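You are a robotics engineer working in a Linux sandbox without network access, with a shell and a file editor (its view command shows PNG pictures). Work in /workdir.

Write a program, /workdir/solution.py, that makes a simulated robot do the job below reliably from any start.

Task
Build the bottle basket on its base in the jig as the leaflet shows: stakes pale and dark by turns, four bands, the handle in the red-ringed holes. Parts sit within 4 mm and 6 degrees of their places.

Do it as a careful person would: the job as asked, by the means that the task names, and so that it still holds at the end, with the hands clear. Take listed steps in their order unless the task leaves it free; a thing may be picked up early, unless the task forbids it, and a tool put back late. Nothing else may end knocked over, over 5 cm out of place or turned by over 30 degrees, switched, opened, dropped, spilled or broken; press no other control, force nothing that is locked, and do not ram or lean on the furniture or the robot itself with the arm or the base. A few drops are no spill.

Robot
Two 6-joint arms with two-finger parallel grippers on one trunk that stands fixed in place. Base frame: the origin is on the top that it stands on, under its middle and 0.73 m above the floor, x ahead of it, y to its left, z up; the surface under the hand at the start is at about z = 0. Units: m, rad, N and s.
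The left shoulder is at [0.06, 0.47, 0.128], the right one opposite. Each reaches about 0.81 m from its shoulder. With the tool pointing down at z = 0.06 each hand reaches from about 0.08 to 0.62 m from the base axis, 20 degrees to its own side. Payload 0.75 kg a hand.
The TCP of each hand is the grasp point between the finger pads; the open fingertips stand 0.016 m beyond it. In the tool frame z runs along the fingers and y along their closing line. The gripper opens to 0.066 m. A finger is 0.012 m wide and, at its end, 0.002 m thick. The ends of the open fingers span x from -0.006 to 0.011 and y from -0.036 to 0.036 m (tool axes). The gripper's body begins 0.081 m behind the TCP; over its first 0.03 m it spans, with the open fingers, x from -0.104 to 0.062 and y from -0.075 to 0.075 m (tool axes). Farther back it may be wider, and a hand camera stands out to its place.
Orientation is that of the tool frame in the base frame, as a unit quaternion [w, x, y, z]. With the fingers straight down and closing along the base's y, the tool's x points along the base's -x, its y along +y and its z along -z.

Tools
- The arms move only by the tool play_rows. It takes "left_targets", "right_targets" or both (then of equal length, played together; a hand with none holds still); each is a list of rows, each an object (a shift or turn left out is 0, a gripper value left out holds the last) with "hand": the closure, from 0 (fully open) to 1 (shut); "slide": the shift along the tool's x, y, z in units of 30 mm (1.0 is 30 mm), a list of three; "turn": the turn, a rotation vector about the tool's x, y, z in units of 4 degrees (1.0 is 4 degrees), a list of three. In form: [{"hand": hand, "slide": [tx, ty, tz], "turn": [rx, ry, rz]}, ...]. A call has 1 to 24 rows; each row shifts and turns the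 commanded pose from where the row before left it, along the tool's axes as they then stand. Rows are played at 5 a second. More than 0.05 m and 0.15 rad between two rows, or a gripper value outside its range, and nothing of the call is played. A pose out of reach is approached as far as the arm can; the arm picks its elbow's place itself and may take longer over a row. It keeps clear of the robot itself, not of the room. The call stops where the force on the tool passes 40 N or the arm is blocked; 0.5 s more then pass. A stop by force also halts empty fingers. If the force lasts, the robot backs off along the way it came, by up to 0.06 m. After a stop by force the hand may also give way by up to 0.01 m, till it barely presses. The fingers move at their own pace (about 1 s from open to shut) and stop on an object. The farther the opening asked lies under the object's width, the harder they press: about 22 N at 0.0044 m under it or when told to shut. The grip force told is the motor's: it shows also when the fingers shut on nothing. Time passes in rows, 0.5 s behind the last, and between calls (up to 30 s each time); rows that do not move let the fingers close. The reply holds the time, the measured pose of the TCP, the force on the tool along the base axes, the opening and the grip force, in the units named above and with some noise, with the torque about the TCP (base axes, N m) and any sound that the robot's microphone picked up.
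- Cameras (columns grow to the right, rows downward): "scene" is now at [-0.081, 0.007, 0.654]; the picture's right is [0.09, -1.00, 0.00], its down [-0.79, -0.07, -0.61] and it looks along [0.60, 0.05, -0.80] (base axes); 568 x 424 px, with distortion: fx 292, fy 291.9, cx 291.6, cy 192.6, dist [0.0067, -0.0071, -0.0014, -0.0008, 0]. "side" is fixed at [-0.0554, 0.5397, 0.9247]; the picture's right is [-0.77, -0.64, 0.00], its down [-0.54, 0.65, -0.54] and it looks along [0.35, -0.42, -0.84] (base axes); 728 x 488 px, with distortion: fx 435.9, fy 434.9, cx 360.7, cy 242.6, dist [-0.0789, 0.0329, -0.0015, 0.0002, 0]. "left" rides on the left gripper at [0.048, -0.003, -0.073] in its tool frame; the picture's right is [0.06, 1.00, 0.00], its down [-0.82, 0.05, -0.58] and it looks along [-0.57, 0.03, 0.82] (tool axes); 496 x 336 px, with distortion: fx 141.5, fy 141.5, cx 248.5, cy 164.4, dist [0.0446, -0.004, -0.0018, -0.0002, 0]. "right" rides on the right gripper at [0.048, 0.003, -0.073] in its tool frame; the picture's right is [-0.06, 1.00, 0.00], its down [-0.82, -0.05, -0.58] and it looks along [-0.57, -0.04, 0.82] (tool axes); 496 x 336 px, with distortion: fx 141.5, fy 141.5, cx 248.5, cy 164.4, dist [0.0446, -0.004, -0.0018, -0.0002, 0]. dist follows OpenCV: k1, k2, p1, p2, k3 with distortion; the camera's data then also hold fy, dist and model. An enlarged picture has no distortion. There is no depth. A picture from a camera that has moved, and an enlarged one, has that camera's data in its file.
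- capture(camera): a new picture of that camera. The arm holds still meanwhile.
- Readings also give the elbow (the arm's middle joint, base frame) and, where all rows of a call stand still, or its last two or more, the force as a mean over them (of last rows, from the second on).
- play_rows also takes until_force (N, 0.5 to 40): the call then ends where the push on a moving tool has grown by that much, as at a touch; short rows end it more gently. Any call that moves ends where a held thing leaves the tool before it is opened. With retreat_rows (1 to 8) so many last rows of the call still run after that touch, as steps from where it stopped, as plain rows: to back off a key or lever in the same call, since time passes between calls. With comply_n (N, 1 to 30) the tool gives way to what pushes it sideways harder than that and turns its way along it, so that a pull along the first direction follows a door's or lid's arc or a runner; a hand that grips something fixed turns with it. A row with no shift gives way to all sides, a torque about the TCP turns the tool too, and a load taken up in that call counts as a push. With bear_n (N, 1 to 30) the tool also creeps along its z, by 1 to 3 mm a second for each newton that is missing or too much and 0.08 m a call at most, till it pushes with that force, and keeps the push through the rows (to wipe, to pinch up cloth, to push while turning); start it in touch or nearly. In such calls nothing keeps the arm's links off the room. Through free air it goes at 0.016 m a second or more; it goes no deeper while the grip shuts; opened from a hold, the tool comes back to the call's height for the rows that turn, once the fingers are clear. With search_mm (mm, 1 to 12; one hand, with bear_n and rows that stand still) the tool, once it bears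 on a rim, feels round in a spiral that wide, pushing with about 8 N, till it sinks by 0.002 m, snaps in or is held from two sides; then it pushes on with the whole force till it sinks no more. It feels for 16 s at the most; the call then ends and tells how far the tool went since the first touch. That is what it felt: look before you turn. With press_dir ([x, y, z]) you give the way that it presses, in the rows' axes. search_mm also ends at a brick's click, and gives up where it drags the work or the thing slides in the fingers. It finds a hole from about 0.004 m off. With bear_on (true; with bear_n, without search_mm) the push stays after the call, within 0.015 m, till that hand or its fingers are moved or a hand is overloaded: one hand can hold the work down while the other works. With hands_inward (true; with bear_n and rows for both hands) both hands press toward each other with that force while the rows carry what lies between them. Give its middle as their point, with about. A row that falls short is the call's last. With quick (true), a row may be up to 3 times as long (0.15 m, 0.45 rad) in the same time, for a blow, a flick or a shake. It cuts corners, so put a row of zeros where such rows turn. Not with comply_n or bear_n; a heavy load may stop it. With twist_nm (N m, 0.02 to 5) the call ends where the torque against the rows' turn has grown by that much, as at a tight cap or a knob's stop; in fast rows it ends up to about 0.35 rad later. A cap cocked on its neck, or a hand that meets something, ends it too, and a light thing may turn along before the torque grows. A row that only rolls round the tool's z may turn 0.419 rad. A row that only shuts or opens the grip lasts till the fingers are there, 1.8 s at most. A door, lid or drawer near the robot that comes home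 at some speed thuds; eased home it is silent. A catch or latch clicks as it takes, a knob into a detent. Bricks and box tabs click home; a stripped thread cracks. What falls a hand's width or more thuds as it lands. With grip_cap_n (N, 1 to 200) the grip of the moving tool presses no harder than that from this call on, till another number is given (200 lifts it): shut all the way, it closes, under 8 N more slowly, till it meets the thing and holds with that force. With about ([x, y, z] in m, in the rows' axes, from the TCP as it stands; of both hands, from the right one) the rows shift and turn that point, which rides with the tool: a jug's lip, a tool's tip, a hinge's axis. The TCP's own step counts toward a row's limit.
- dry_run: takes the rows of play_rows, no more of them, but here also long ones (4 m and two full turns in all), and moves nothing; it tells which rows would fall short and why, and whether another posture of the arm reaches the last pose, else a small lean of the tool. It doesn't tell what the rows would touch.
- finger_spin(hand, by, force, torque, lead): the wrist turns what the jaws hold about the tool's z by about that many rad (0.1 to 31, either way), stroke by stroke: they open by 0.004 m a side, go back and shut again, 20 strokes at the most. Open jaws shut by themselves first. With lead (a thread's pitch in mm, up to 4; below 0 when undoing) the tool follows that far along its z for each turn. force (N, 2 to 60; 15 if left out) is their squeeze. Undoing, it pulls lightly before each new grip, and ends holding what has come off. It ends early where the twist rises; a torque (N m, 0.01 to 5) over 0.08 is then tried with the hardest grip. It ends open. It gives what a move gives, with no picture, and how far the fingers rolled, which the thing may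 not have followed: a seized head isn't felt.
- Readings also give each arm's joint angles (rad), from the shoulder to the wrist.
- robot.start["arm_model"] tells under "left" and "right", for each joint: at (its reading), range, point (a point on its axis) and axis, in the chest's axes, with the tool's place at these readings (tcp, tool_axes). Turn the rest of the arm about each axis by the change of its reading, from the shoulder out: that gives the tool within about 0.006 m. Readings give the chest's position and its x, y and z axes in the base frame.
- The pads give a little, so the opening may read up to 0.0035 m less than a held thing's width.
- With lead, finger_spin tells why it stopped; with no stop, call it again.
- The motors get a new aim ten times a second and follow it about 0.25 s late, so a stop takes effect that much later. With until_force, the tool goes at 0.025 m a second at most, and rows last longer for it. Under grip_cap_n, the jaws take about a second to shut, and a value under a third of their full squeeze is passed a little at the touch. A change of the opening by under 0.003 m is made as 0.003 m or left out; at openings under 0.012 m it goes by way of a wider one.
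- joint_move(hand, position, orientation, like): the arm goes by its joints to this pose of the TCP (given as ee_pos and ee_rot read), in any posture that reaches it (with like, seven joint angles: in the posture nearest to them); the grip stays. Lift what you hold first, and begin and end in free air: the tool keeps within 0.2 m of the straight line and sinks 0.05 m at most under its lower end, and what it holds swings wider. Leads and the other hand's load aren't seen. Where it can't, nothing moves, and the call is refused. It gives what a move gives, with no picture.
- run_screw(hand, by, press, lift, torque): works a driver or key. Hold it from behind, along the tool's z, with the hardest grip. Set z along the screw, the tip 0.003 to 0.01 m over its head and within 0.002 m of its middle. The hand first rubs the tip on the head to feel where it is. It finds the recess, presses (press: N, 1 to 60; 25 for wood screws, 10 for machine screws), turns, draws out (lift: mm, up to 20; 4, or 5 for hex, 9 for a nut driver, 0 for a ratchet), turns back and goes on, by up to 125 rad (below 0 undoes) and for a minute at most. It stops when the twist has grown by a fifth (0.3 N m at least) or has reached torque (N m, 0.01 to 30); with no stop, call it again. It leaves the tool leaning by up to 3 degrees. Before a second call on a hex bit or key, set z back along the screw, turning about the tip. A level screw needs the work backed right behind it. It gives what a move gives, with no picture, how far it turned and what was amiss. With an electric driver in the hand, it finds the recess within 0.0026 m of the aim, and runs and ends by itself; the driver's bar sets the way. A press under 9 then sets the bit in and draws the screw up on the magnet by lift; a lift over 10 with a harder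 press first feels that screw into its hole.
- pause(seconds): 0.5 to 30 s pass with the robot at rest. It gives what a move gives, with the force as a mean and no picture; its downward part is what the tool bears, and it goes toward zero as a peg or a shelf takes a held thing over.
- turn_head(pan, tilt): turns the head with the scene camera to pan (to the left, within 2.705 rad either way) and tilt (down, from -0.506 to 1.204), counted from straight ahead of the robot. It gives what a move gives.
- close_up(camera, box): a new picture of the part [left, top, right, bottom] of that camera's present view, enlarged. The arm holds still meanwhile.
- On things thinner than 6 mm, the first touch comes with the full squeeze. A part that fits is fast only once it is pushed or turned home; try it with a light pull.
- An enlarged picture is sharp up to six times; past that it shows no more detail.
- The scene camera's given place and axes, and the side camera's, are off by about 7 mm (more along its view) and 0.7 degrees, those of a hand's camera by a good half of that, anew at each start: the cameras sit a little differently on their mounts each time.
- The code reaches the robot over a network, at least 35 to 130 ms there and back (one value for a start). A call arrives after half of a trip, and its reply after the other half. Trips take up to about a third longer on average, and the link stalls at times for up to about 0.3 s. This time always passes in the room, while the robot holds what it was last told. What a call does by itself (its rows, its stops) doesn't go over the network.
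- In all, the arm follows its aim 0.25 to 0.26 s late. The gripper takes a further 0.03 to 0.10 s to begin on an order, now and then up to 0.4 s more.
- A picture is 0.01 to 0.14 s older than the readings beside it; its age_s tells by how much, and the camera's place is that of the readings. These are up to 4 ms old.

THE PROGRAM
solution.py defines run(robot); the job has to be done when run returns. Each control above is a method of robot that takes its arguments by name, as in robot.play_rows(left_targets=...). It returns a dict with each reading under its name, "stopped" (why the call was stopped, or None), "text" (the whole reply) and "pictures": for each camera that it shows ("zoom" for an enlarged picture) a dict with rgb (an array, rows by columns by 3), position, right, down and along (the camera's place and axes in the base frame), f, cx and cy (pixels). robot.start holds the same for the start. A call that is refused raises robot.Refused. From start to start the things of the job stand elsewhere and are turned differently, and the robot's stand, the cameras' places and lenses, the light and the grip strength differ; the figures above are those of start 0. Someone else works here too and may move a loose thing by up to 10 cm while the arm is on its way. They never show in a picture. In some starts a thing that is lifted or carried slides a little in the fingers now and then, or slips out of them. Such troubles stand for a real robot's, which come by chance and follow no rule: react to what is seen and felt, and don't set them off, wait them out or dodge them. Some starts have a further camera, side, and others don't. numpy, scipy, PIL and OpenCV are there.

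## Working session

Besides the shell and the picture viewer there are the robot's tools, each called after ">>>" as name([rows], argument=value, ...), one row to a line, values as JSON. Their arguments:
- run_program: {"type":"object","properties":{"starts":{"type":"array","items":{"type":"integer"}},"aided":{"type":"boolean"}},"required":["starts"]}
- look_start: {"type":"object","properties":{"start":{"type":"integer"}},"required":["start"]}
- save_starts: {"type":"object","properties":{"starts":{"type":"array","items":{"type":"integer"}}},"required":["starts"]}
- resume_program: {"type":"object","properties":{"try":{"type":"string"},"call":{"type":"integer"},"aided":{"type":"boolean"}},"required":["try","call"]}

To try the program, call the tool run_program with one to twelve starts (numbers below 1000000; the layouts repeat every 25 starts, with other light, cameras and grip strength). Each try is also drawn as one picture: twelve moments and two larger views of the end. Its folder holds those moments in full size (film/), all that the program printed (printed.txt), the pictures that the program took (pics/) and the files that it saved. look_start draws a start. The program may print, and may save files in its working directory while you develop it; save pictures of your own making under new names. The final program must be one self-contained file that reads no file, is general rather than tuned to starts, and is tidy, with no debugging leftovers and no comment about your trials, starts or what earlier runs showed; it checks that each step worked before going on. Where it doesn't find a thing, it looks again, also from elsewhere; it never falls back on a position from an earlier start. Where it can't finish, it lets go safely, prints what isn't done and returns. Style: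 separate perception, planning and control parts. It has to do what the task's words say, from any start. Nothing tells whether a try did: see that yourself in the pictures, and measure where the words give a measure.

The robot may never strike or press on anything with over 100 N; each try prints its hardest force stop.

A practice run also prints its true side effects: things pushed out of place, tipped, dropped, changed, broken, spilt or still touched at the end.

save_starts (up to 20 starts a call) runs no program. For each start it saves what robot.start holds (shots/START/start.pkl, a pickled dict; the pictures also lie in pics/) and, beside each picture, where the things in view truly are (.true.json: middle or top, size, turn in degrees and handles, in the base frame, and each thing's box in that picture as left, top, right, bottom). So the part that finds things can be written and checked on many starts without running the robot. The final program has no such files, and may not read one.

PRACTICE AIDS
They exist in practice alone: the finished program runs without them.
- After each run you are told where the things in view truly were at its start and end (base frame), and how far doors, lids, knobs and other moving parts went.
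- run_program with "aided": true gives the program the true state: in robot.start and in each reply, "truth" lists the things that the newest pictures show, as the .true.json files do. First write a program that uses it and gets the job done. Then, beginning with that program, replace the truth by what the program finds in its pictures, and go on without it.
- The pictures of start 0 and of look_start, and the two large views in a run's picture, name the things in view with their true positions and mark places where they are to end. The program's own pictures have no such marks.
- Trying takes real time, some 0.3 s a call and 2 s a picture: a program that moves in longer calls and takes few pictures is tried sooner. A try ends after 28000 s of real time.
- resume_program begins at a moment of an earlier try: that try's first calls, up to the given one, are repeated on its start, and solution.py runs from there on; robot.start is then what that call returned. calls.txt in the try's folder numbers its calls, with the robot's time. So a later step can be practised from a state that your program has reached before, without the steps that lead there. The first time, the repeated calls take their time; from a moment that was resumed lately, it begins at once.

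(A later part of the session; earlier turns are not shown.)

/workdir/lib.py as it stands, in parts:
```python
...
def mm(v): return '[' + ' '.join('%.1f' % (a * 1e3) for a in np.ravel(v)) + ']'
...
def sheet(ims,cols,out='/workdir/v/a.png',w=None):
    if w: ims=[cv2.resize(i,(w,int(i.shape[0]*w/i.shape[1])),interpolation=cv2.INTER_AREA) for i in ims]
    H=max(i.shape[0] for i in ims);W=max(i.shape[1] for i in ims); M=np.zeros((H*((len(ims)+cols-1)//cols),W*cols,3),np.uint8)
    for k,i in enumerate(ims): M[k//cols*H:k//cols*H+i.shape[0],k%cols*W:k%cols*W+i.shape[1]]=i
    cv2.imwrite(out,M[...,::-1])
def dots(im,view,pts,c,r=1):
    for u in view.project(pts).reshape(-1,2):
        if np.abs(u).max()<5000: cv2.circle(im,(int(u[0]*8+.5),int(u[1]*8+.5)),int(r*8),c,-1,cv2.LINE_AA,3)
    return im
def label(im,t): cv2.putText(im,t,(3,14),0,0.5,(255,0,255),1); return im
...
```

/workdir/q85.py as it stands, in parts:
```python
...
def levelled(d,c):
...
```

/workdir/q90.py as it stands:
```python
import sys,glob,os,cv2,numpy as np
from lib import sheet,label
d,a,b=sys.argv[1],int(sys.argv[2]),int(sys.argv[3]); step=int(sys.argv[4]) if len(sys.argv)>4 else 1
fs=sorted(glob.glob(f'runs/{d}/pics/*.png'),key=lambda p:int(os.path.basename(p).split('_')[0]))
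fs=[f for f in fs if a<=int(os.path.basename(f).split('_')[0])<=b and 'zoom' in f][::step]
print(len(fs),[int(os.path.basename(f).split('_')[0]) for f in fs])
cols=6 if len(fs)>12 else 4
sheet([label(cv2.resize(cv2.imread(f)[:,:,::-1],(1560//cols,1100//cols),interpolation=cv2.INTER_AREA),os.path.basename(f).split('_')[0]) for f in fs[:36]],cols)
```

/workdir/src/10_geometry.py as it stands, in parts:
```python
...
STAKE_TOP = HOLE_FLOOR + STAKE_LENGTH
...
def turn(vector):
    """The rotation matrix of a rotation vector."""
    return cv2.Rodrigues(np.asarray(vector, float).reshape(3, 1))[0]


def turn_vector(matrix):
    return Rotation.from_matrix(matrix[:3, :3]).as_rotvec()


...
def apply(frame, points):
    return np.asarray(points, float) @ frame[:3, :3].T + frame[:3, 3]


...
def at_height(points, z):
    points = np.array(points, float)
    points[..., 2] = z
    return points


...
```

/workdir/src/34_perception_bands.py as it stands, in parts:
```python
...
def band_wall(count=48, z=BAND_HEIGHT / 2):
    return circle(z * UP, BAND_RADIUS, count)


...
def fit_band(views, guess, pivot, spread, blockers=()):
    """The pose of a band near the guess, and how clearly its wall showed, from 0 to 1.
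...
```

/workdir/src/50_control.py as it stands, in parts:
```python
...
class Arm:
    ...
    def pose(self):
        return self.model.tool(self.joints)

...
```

```bash
cd /workdir && cat > q92.py <<'E'
from q85 import *
base,vs=levelled('runs/051_start182',(355,60)); ims=[]
for n,v in vs:
    if n in (683,687,700):
        z=STAKE_TOP+(0.028 if n==683 else 0.022 if n==687 else -0.014); g=pose(at_height(base.centre,z)); pin=np.array([0,0.065,0.019]); res=[]
        for a in np.radians([-24,-18,-12,-6,0,6,12]):
          for r in np.radians([-8,0,8]):
            b,sc=fit_band([v],g@pose(pin)@pose(rotation=turn([r,a,0]))@pose(-pin),pin,(0.003,0.002,0.003,0.05,0.04,0.06)); res.append((sc,b))
        res.sort(key=lambda r:-r[0]); sc,b=res[0]
        print(n,mm(b[:3,3]-g[:3,3]),np.degrees(turn_vector(b)).round(1),np.round([r[0] for r in res[:8]],2),'top of lower rim %.1f'%(1e3*(apply(b,band_wall(24,0.0))[:,2].max()-STAKE_TOP)), 'pinch',mm(apply(b,pin)-apply(g,pin)))
        im=v.picture['rgb'].copy(); dots(im,v,apply(b,band_wall(48,0.0)),(255,0,0),1.5); dots(im,v,apply(b,band_wall(48,0.024)),(0,255,255),1.5); ims.append(label(im,str(n)))
sheet(ims,3,w=520)
E
python3 q92.py
```

```text
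683 [-2.3 1.4 -20.1] [ 1.6 -4.9 -3.5] [0.66 0.56 0.48 0.42 0.41 0.41 0.41 0.41] top of lower rim 13.7 pinch [-0.1 0.7 -18.2]
687 [-2.9 1.0 -16.8] [ 1.3 -5.  -3.3] [0.66 0.62 0.61 0.42 0.42 0.42 0.41 0.41] top of lower rim 11.0 pinch [-0.9 0.5 -15.3]
700 [-1.3 -1.4 -0.1] [ -4.3 -21.1  -5.2] [0.57 0.57 0.57 0.55 0.46 0.45 0.44 0.43] top of lower rim 9.7 pinch [-1.5 -0.2 -5.0]
```

View /workdir/v/a.png

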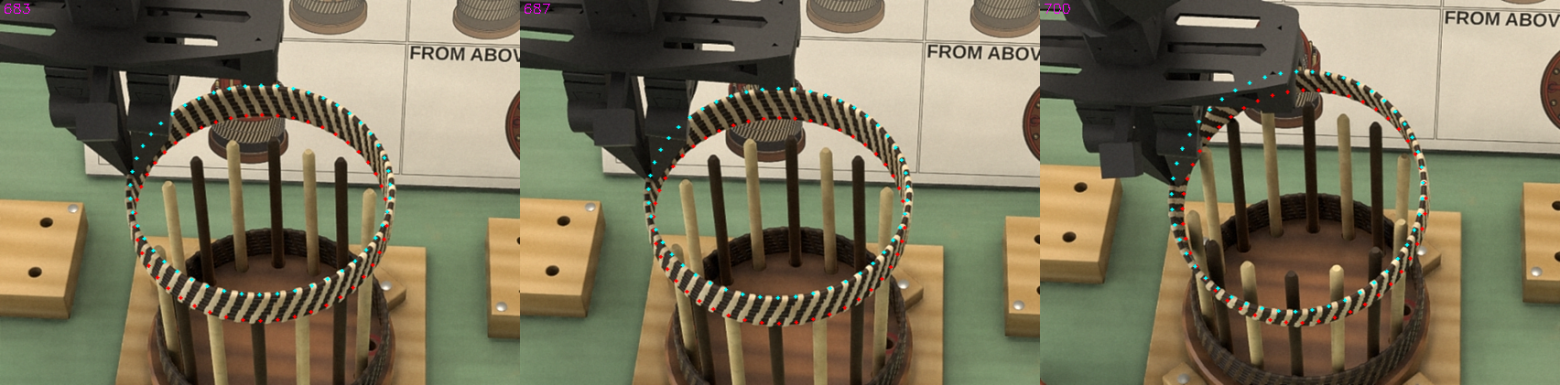

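```bash
cd /workdir && ls runs/051_start197/pics | sort -n | tail -1; python3 q90.py 051_start197 965 1200; grep -n -i "stop" runs/051_start191/calls.txt | head
```

```text
1089_zoom.png
2 [1084, 1089]
```

View /workdir/v/a.png

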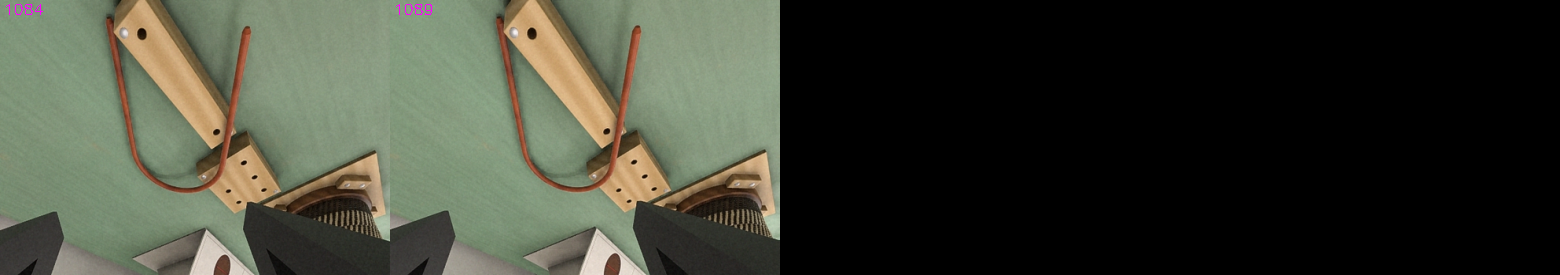

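```bash
cd /workdir && python3 q90.py 051_start197 840 964; sed -n '/^class HandleWork/,/def pass_ledge/p' solution.py | sed -n '26,80p'; sed -n '/def put_down/,/def persist/p' solution.py
```

```text
15 [840, 845, 858, 859, 863, 875, 877, 879, 882, 884, 886, 888, 890, 892, 894]
        raise Trouble("the handle is out of reach")

    def take(self, arm, frame, hold):
        """Draws the handle out of its block."""
        arm.grip(FULL_OPENING)
        self.shop.travel(arm, shifted(frame @ hold @ pose((0, 0, -0.07)), 0.03 * UP))
        view = arm.look(apply(frame, 1.15 * self.OUTLINE))
        features = [Rod(shaft(0, 0.09), (0.015, 0.015)), Rod(shaft(0, 0.09, HANDLE_SPAN), (0.012, 0.012)),
                    Rod(arch(10, 70), (0.008, 0.008)), Rod(arch(70, 130), (0.005, 0.005))]
        seen = measure_part(frame, (0.008, 0.008, 0.001, 0.02, 0.005, 0.06), [(view, features, 1)])
        if not seen.shows(slice(3)):
            raise Trouble("the handle is not seen in its block")
        frame = pose(seen.frame[:3, 3], turn(bearing(seen.frame[:3, 0]) * UP))
        arm.grip(0.03)
        load = Load("handle", self.OUTLINE, 2 * STAKE_RADIUS, frame, BLOCK_TOP - RACK_FLOOR,
                    partial(setattr, self.scene, "handle", frame))
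        if not arm.pinch(load, hold):
            raise Trouble("the handle was not gripped")
        self.scene.handle = None
        arm.rise(0.04, 0.008)
        arm.rise(0.1)
        self.measure_at(arm, arm.carried)

    def measure_at(self, arm, frame):
        spots = [arm.placing(shifted(frame, by * UP)) for by in (0, 0.012, 0.004, 0.016, 0.008)]
        self.shop.measure_load(arm, self.measure_held, spots, HANDLE_TIPS)

    def look_at_held(self, arm):
        return self.shop.look_from_head(apply(arm.carried, self.OUTLINE), 0.03)

    def measure_held(self, arm):
        """The held handle's frame, as the head's and the hand's camera show it, or None."""
        far = self.look_at_held(arm)
        near = arm.look(apply(arm.carried, [(-0.02, 0, 0), (0.136, 0, -0.06), *circle(HANDLE_TIPS[0], 0.025),
                                            *circle(HANDLE_TIPS[1], 0.02)]))
        by_hand = [Rod(shaft(0.022, 0.123), (0.003, 0.005)), Rod(shaft(0.08, 0.123, HANDLE_SPAN), (0.007, 0.007)),
                   End(HANDLE_TIPS[1], -UP, (0.008, 0.0006))]
        by_head = [*self.FAR_ARCH, RedRod(shaft(0, 0.1, HANDLE_SPAN), (0.006, 0.006))]
        doubt = 3 + 40 * np.linalg.norm(level(arm.carried[:3, 3] - self.scene.base.centre))   # of the head's view
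        looks = [(near, by_hand, 1), (far, by_head, doubt), (near, [End(HANDLE_TIPS[0], -UP, (0.005, 0.0006))], 1)]
        guess = search_held_handle([far, near], arm.carried, arm.pose[:3, 1])
        seen = measure_part(guess, (0.0015, 0.0015, 0.002, 0.03, 0.04, 0.03), looks)
        return seen.frame if seen.shows(slice(4)) else None

    def insert(self, arm, seat):
        """Lets the legs down inside the bands and into their holes."""
        ledges = BASE_TOP + BAND_HEIGHT * np.arange(len(BAND_ORDER), -1, -1)
        above = shifted(seat, (STAKE_LENGTH + 0.012) * UP)
        self.shop.travel(arm, arm.placing(above))
        for offset in search_offsets(0.001):
            self.measure_at(arm, above)
            if all(self.pass_ledge(arm, shifted(seat, offset), z) for z in ledges):
                arm.descend(arm.placing(seat), (0.004, 0.001))
                return
            arm.move(arm.placing(above), 0.008)
    def put_down(self, arm, frame):
        """Sets what a hand holds on the table or back into its holder."""
        load = arm.load
        tool = arm.placing(frame)
        edge = shifted(tool, load.depth * UP)
        feet = apply(load.held, load.outline[load.outline[:, 2] < load.outline[:, 2].min() + 0.001])
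        self.lift_clear(arm)
        self.travel(arm, shifted(edge, 0.02 * UP))
        if load.depth:
            any(arm.pass_edge(shifted(edge, offset), feet) for offset in search_offsets(0.001))
        arm.descend(tool, (0.008, 0.002), free=False)
        arm.grip(0.02)
        if load.returned is not None:
            load.returned()

    def free_hands(self):
        for arm in self.arms:
            if arm.load is not None:
                self.put_down(arm, arm.load.origin)
        self.clear_view()

    def give_up(self):
        """Lets go of what the hands hold without dropping it, and takes them away."""
        with suppress(Trouble):
            self.free_hands()
        for arm in self.arms:
            with suppress(Trouble):
                if arm.load is not None:
                    arm.feel_down()
                    arm.grip(0.02)
                self.park(arm)

    def persist(self, tries, step, *arguments):
```

View /workdir/v/a.png

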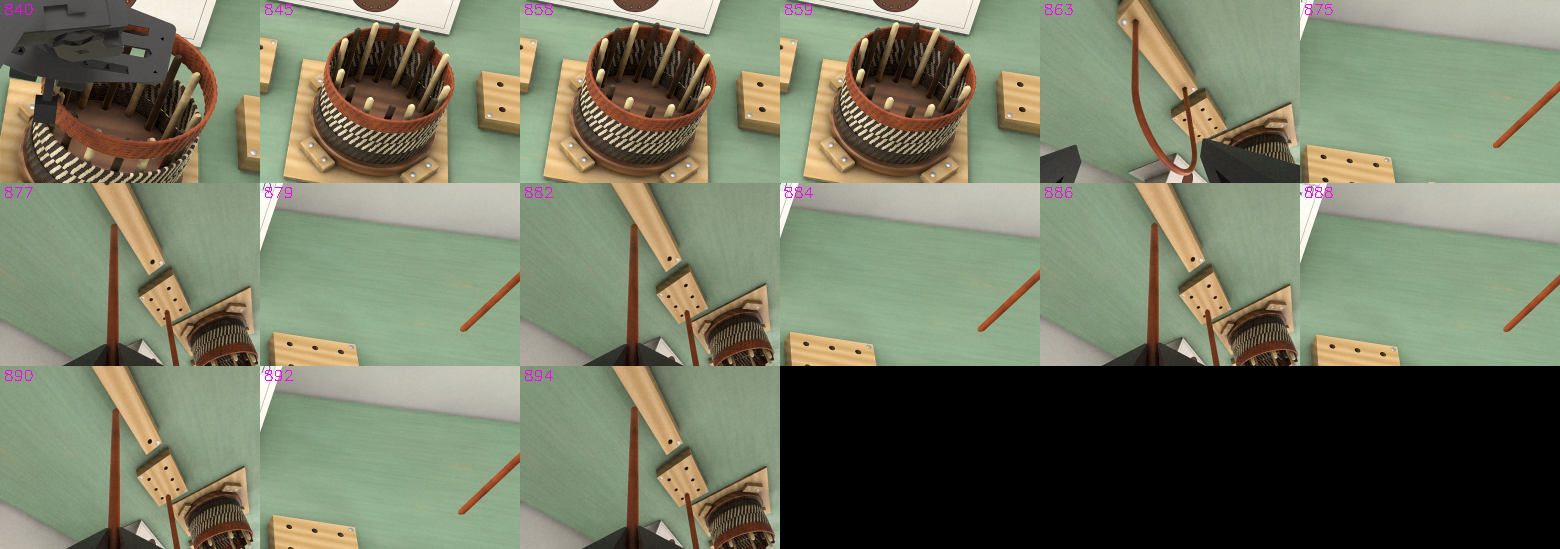

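```bash
cd /workdir && ls runs/051_start191/pics | grep png | sort -n | sed 's/_zoom.png//;s/_scene.png/s/' | tail -75 | tr '\n' ' '; python3 q90.py 051_start191 560 850 2; sed -n '/^def plan_handle/,/^def plan_crown/p' solution.py; sed -n '/    def move(self/,/    def line_up/p' solution.py; sed -n '/    def travel(self/,/    def park/p' solution.py
```

```text
613 614s 615 616 617 618 622 635 636 639 640 652 653 658 659 660s 661 662 663 667 680 681 684 685 696 697 703 704 705s 706 707 711 720 721s 722 723 727 740 741 744 745 756 757 763 764 765s 766 770 783 784 787 788 799 800 805 806 811 823 825 827 829 832 834 842 850 858 866 874 880 893 907 925 939 952 965 33 [565, 582, 596, 613, 616, 618, 635, 639, 652, 658, 661, 663, 680, 684, 696, 703, 706, 711, 722, 727, 741, 745, 757, 764, 770, 784, 788, 800, 806, 823, 827, 832, 842]
def plan_handle(reach, scene, standing):
    """A hold on the standing handle's first leg, and the handle's frame in the basket; or None."""
    plans = []
    for hole, lean, azimuth in itertools.product(HANDLE_HOLES, (28, 33, 38, 43), (-45, -35, -25, 25, 35, 45)):
        foot = scene.base.holes[hole]
        seat = pose(at_height(foot, HOLE_FLOOR + LEG_LENGTH), turn(bearing(scene.base.centre - foot) * UP))
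        hold = rod_hold(np.radians(lean), 0.002, np.radians(azimuth))
        swivels = [wrapped(bearing(frame[:3, 0]) + np.radians(azimuth) - reach.facing(frame[:3, 3]))
                   for frame in (seat, standing)]
        cost = abs(np.degrees(swivels[0])) + 0.3 * abs(np.degrees(swivels[1])) + 2 * lean + abs(abs(azimuth) - 35)
        plans.append((cost, hold, seat))
    for _, hold, seat in sorted(plans, key=lambda plan: plan[0]):
        if reach.reaches(seat @ hold, (STAKE_LENGTH + 0.012, 0)) and reach.reaches(standing @ hold, (0, 0.14)):
            return hold, seat
    return None


def plan_crown_hold(reach, seat):
    def move(self, target, step=0.02):
        """Goes to a pose in a straight line."""
        if target is None:
            raise Trouble(f"a place is beyond the {self.side} arm's reach")
        self.drive(self.line_to(target, step))

    def line_to(self, target, step):
        start, postures = self.pose, [self.joints]
        change = inverse(start) @ target
        count = int(max(np.linalg.norm(change[:3, 3]), np.linalg.norm(turn_vector(change)) / 4) / step) + 1
        for k in range(count):
            postures.append(self.model.joints_for(blend(start, target, (k + 1) / count), postures[-1]))
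            if postures[-1] is None:
                raise Trouble(f"a way leaves the {self.side} arm's reach")
        return postures[1:]

    def descend(self, target, heights, free=True):
        """Steps down to these heights over a pose. On such stairs the joints slide evenly.

        Where something may be in the way, the errors are not made up for, so that the push stays light.
        """
        for height in heights:
            self.drive(self.line_to(shifted(target, height * UP), 0.003), self.LEARNING if free else 0.0)

    def line_up(self, target, points, tolerance, tries=10):
    def travel(self, target, pillars):
        """Goes to a pose by a route that keeps the hand and its load clear of the pillars."""
        goal = None if target is None else self.reach.posture(target)
        if goal is None:
            raise Trouble(f"a place is beyond the {self.side} arm's reach")
        route = self.reach.route(self.joints, goal, self.shape, pillars)
        if route is None:
            raise Trouble(f"the {self.side} arm's way is blocked")
        self.drive(route)

    def rise(self, by, step=0.02):
        """Goes up as straight as the arm's reach allows."""
        if self.reach.reaches(self.pose, (by,)):
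            self.move(shifted(self.pose, by * UP), step)
        else:
            self.drive(self.reach.between(self.joints, self.reach.raised(self.joints, by), step))

    def move(self, target, step=0.02):
        """Goes to a pose in a straight line."""
        if target is None:
            raise Trouble(f"a place is beyond the {self.side} arm's reach")
        self.drive(self.line_to(target, step))

    def line_to(self, target, step):
        start, postures = self.pose, [self.joints]
        change = inverse(start) @ target
        count = int(max(np.linalg.norm(change[:3, 3]), np.linalg.norm(turn_vector(change)) / 4) / step) + 1
        for k in range(count):
            postures.append(self.model.joints_for(blend(start, target, (k + 1) / count), postures[-1]))
            if postures[-1] is None:
                raise Trouble(f"a way leaves the {self.side} arm's reach")
        return postures[1:]

    def descend(self, target, heights, free=True):
        """Steps down to these heights over a pose. On such stairs the joints slide evenly.

        Where something may be in the way, the errors are not made up for, so that the push stays light.
        """
        for height in heights:
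            self.drive(self.line_to(shifted(target, height * UP), 0.003), self.LEARNING if free else 0.0)

    def line_up(self, target, points, tolerance, tries=10):
        """Comes down to a pose, again and again till these points of the tool are over their places."""
        for attempt in range(tries):
            self.move(shifted(target, 0.016 * UP))
            self.descend(target, (0.012, 0.008, 0.004, 0.0))
            aside = level(apply(self.pose, points) - apply(target, points))
            if np.linalg.norm(aside, axis=-1).max() < tolerance * (1 + attempt / tries):
                return

    def pass_edge(self, target, points, tolerance=0.001):
        """Takes points of the load down past an edge, with which they are level at the target pose.

        Tells whether the hand could go on.
        """
        outward = heading(self.reach.facing(target[:3, 3]))
        aim = shifted(target, -self.SWING * outward)
        self.line_up(shifted(aim, 0.005 * UP), points, tolerance)
        for height, least in ((-0.0045, -0.0035), (-0.009, 0.002), (-0.013, 0.004)):
            self.descend(aim, (height,), free=False)
            reached = apply(self.pose, points) - apply(target, points)
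            depth = (-reached @ UP - 2 * np.maximum(reached @ outward, 0)).min()    # a blocked hand veers outward
            if not least < depth < 0.006:
                break
        return depth > 0.004

    def feel_down(self):
        """Lowers the hand till it meets something."""
        rows = [{"slide": (self.read_pose()[:3, :3].T @ -UP / 3).tolist()}] * 24
        self.link.call("play_rows", until_force=8, **{f"{self.side}_targets": rows})
        self.joints = self.read_joints()
        self.aim_here()

    def grip(self, opening):
        self.load = None
        rows = [{"hand": float(np.clip(1 - opening / FULL_OPENING, 0, 1))}]
        self.link.call("play_rows", **{f"{self.side}_targets": rows})
        self.joints = self.read_joints()

    def holds(self, width):
        """Whether the shut fingers stand as they do on a thing this thick. Their pads give a little."""
        return max(width - 0.0028, 0.0007) < self.opening < width + 0.0025

    def pinch(self, load, hold):
        """Comes down on a part and grips it. If it is not felt, opens and goes up again."""
        tool, opening = load.origin @ hold, self.opening
        self.move(shifted(tool, 0.03 * UP))
        self.descend(tool, (0.022, 0.015, 0.009, 0.004, 0.0))
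        self.grip(0.0)
        if not self.holds(load.width):
            self.grip(opening)
            self.rise(0.036)
            return False
        self.load, load.held = load, inverse(self.pose) @ load.origin
        load.held[1, 3] -= apply(load.held, hold[:3, 3])[1]         # the fingers centre it
        return True

    def recentre(self, pinched):
        """Learns where the middle of the fingers' gap is from this point of the measured load."""
        aside = 0.5 * apply(self.load.held, pinched) * (0, 1, 0)
        self.model.middle += aside
        self.load.held = pose(-aside) @ self.load.held

    def check_load(self):
        if self.load is not None and not self.holds(self.load.width):
            name, self.load = self.load.name, None
            raise Trouble(f"the {name} has slipped from the fingers")

    def look(self, points, margin=0.0):
        """An enlarged picture of these points from the hand's camera, once the arm has settled."""
        self.link.call("pause", seconds=0.5)
        self.joints = self.read_joints()
        frame = self.pose @ self.model.seat()
        return self.link.close_up(self.side, self.lens.placed(frame).box_around(points, margin)).placed(frame)


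class Head:
    """The head camera, with the correction of its mounting error."""

    def __init__(self, link):
        self.link = link
        self.correction = np.eye(4)
        self.lens = View(link.readings["pictures"]["scene"])
        self.target = None

    def corrected(self, view):
        return view.placed(view.given @ self.correction)

    def survey(self):
        self.lens = self.link.capture("scene")
        return self.corrected(self.lens)

    def look(self, points, margin=0.0):
        return self.corrected(self.link.close_up("scene", self.corrected(self.lens).box_around(points, margin)))

    def face(self, point):
        if np.array_equal(point, self.target):
            return
        ahead = point - self.lens.eye
        tilt = np.arctan2(-ahead[2], np.linalg.norm(ahead[:2]))
        self.link.call("turn_head", pan=bearing(ahead), tilt=float(np.clip(tilt, 0.0, 1.2)))
        self.target = point
        self.survey()


# ======================================================================================
# The job
# ======================================================================================

def search_offsets(step):
    """Level offsets to try after misses: none at first, then ever wider round about."""
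    return [np.zeros(3)] * 3 + [step * np.sqrt(1 + k / 3) * heading(2.4 * k) for k in range(10)]


class Workshop:
    """The robot, what it knows of the table, and the moves that all steps share."""

    def __init__(self, robot):
        self.link = Link(robot)
        self.arms = [Arm(self.link, side) for side in ("left", "right")]
        self.head = Head(self.link)
        self.scene = Scene([arm.reach.shoulder for arm in self.arms])
        self.middle = np.array([0.35, 0.04, 0.04])      # where the head looks to see the work

    def arms_near(self, point):
        return sorted(self.arms, key=lambda arm: np.linalg.norm(arm.reach.shoulder - point))

    def travel(self, arm, target):
        """Takes an arm to a pose, with the other one out of its way."""
        for other in self.arms:
            if other is not arm:
                self.park(other)
        arm.travel(target, self.scene.pillars())

    def lift_clear(self, arm):
        lowest = apply(arm.pose, arm.shape)[:, 2].min()
        if lowest < STAKE_TOP + 0.01:
            arm.rise(STAKE_TOP + 0.02 - lowest)

    def park(self, arm):
```

View /workdir/v/a.png

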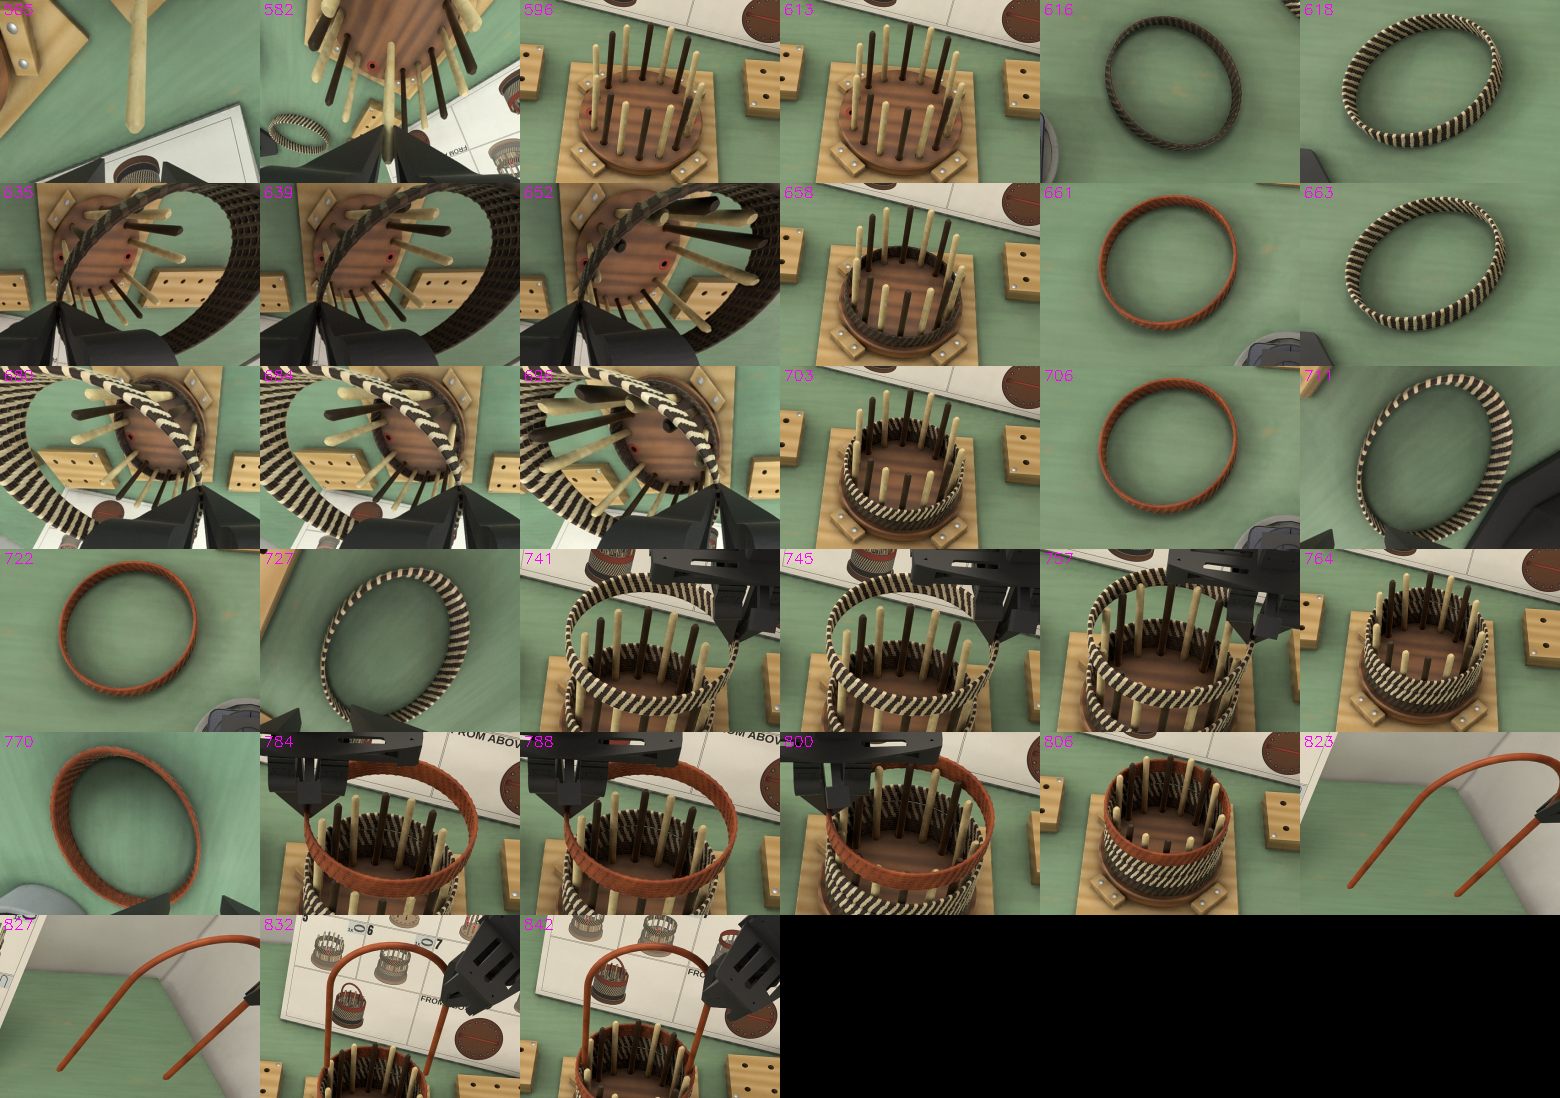

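```bash
cd /workdir; ls; wc -l src/*; md5sum solution.py; cat ed.py; cat d.sh f.sh
```

```text
b.sh
calib.pkl
d.sh
dev_rec.py
dump
e1.py
e10.py
e11.py
e6.py
e7.py
e8.py
e9.py
ed.py
exp.py
f.sh
j1.py
j2.py
j3.py
kin.py
lib.py
lint.py
mont.py
nt.sh
old
ov.py
pics
pk.py
q1.py
q10.py
q11.py
q12.py
q13.py
q14.py
q15.py
q16.py
q17.py
q18.py
q19.py
q2.py
q20.py
q21.py
q22.py
q23.py
q24.py
q25.py
q26.py
q27.py
q28.py
q29.py
q3.py
q30.py
q31.py
q32.py
q33.py
q4.py
q40.py
q41.py
q42.py
q43.py
q44.py
q45.py
q46.py
q47.py
q48.py
q5.py
q50.py
q51.py
q52.py
q53.py
q54.py
q55.py
q56.py
q57.py
q58.py
q59.py
q6.py
q60.py
q61.py
q62.py
q63.py
q64.py
q65.py
q66.py
q67.py
q68.py
q69.py
q7.py
q70.py
q71.py
q72.py
q73.py
q74.py
q75.py
q76.py
q77.py
q8.py
q80.py
q81.py
q82.py
q83.py
q84.py
q85.py
q86.py
q87.py
q88.py
q9.py
q90.py
q91.py
q92.py
replay.py
runs
shots
solution.py
src
start0
t1.py
t10.py
t11.py
t12.py
t13.py
t14.py
t15.py
t16.py
t17.py
t18.py
t19.py
t2.py
t20.py
t3.py
t4.py
t5.py
t6.py
t7.py
t8.py
t9.py
v
xlib.py
xservo.py
   263 src/10_geometry.py
    89 src/20_calibration.py
   125 src/30_perception_base.py
   338 src/32_perception_rods.py
    98 src/34_perception_bands.py
   370 src/40_planning.py
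   298 src/50_control.py
   722 src/60_job.py
  2303 total
42986f7a92900ad63786689c807fd7b6  solution.py
def sub(f,a,b,n=1):
    f=f if '/' in f or f.endswith('.py') else __import__('glob').glob('/workdir/src/%s*'%f)[0]
    s=open(f).read(); assert s.count(a)>=1,(f,a); open(f,'w').write(s.replace(a,b) if n==0 else s.replace(a,b,n))
def between(f,a,b,new):
    f=f if '/' in f or f.endswith('.py') else __import__('glob').glob('/workdir/src/%s*'%f)[0]
    s=open(f).read(); i=s.index(a); j=s.index(b,i+1) if b else len(s); open(f,'w').write(s[:i]+new+s[j:])
# sh d.sh [run call]
cat src/[1-6]*.py dev_rec.py > solution.py
if [ -n "$1" ]; then echo "RESUME = ('$1', $2)" >> solution.py; else echo "RESUME = None" >> solution.py; fi
python3 -m pyflakes solution.py 2>/dev/null | head; python3 -c "import ast;ast.parse(open('solution.py').read())"
# builds the tidy program
cat src/[1-6]*.py | grep -v '# dev$' > solution.py
python3 lint.py; wc -l solution.py
```

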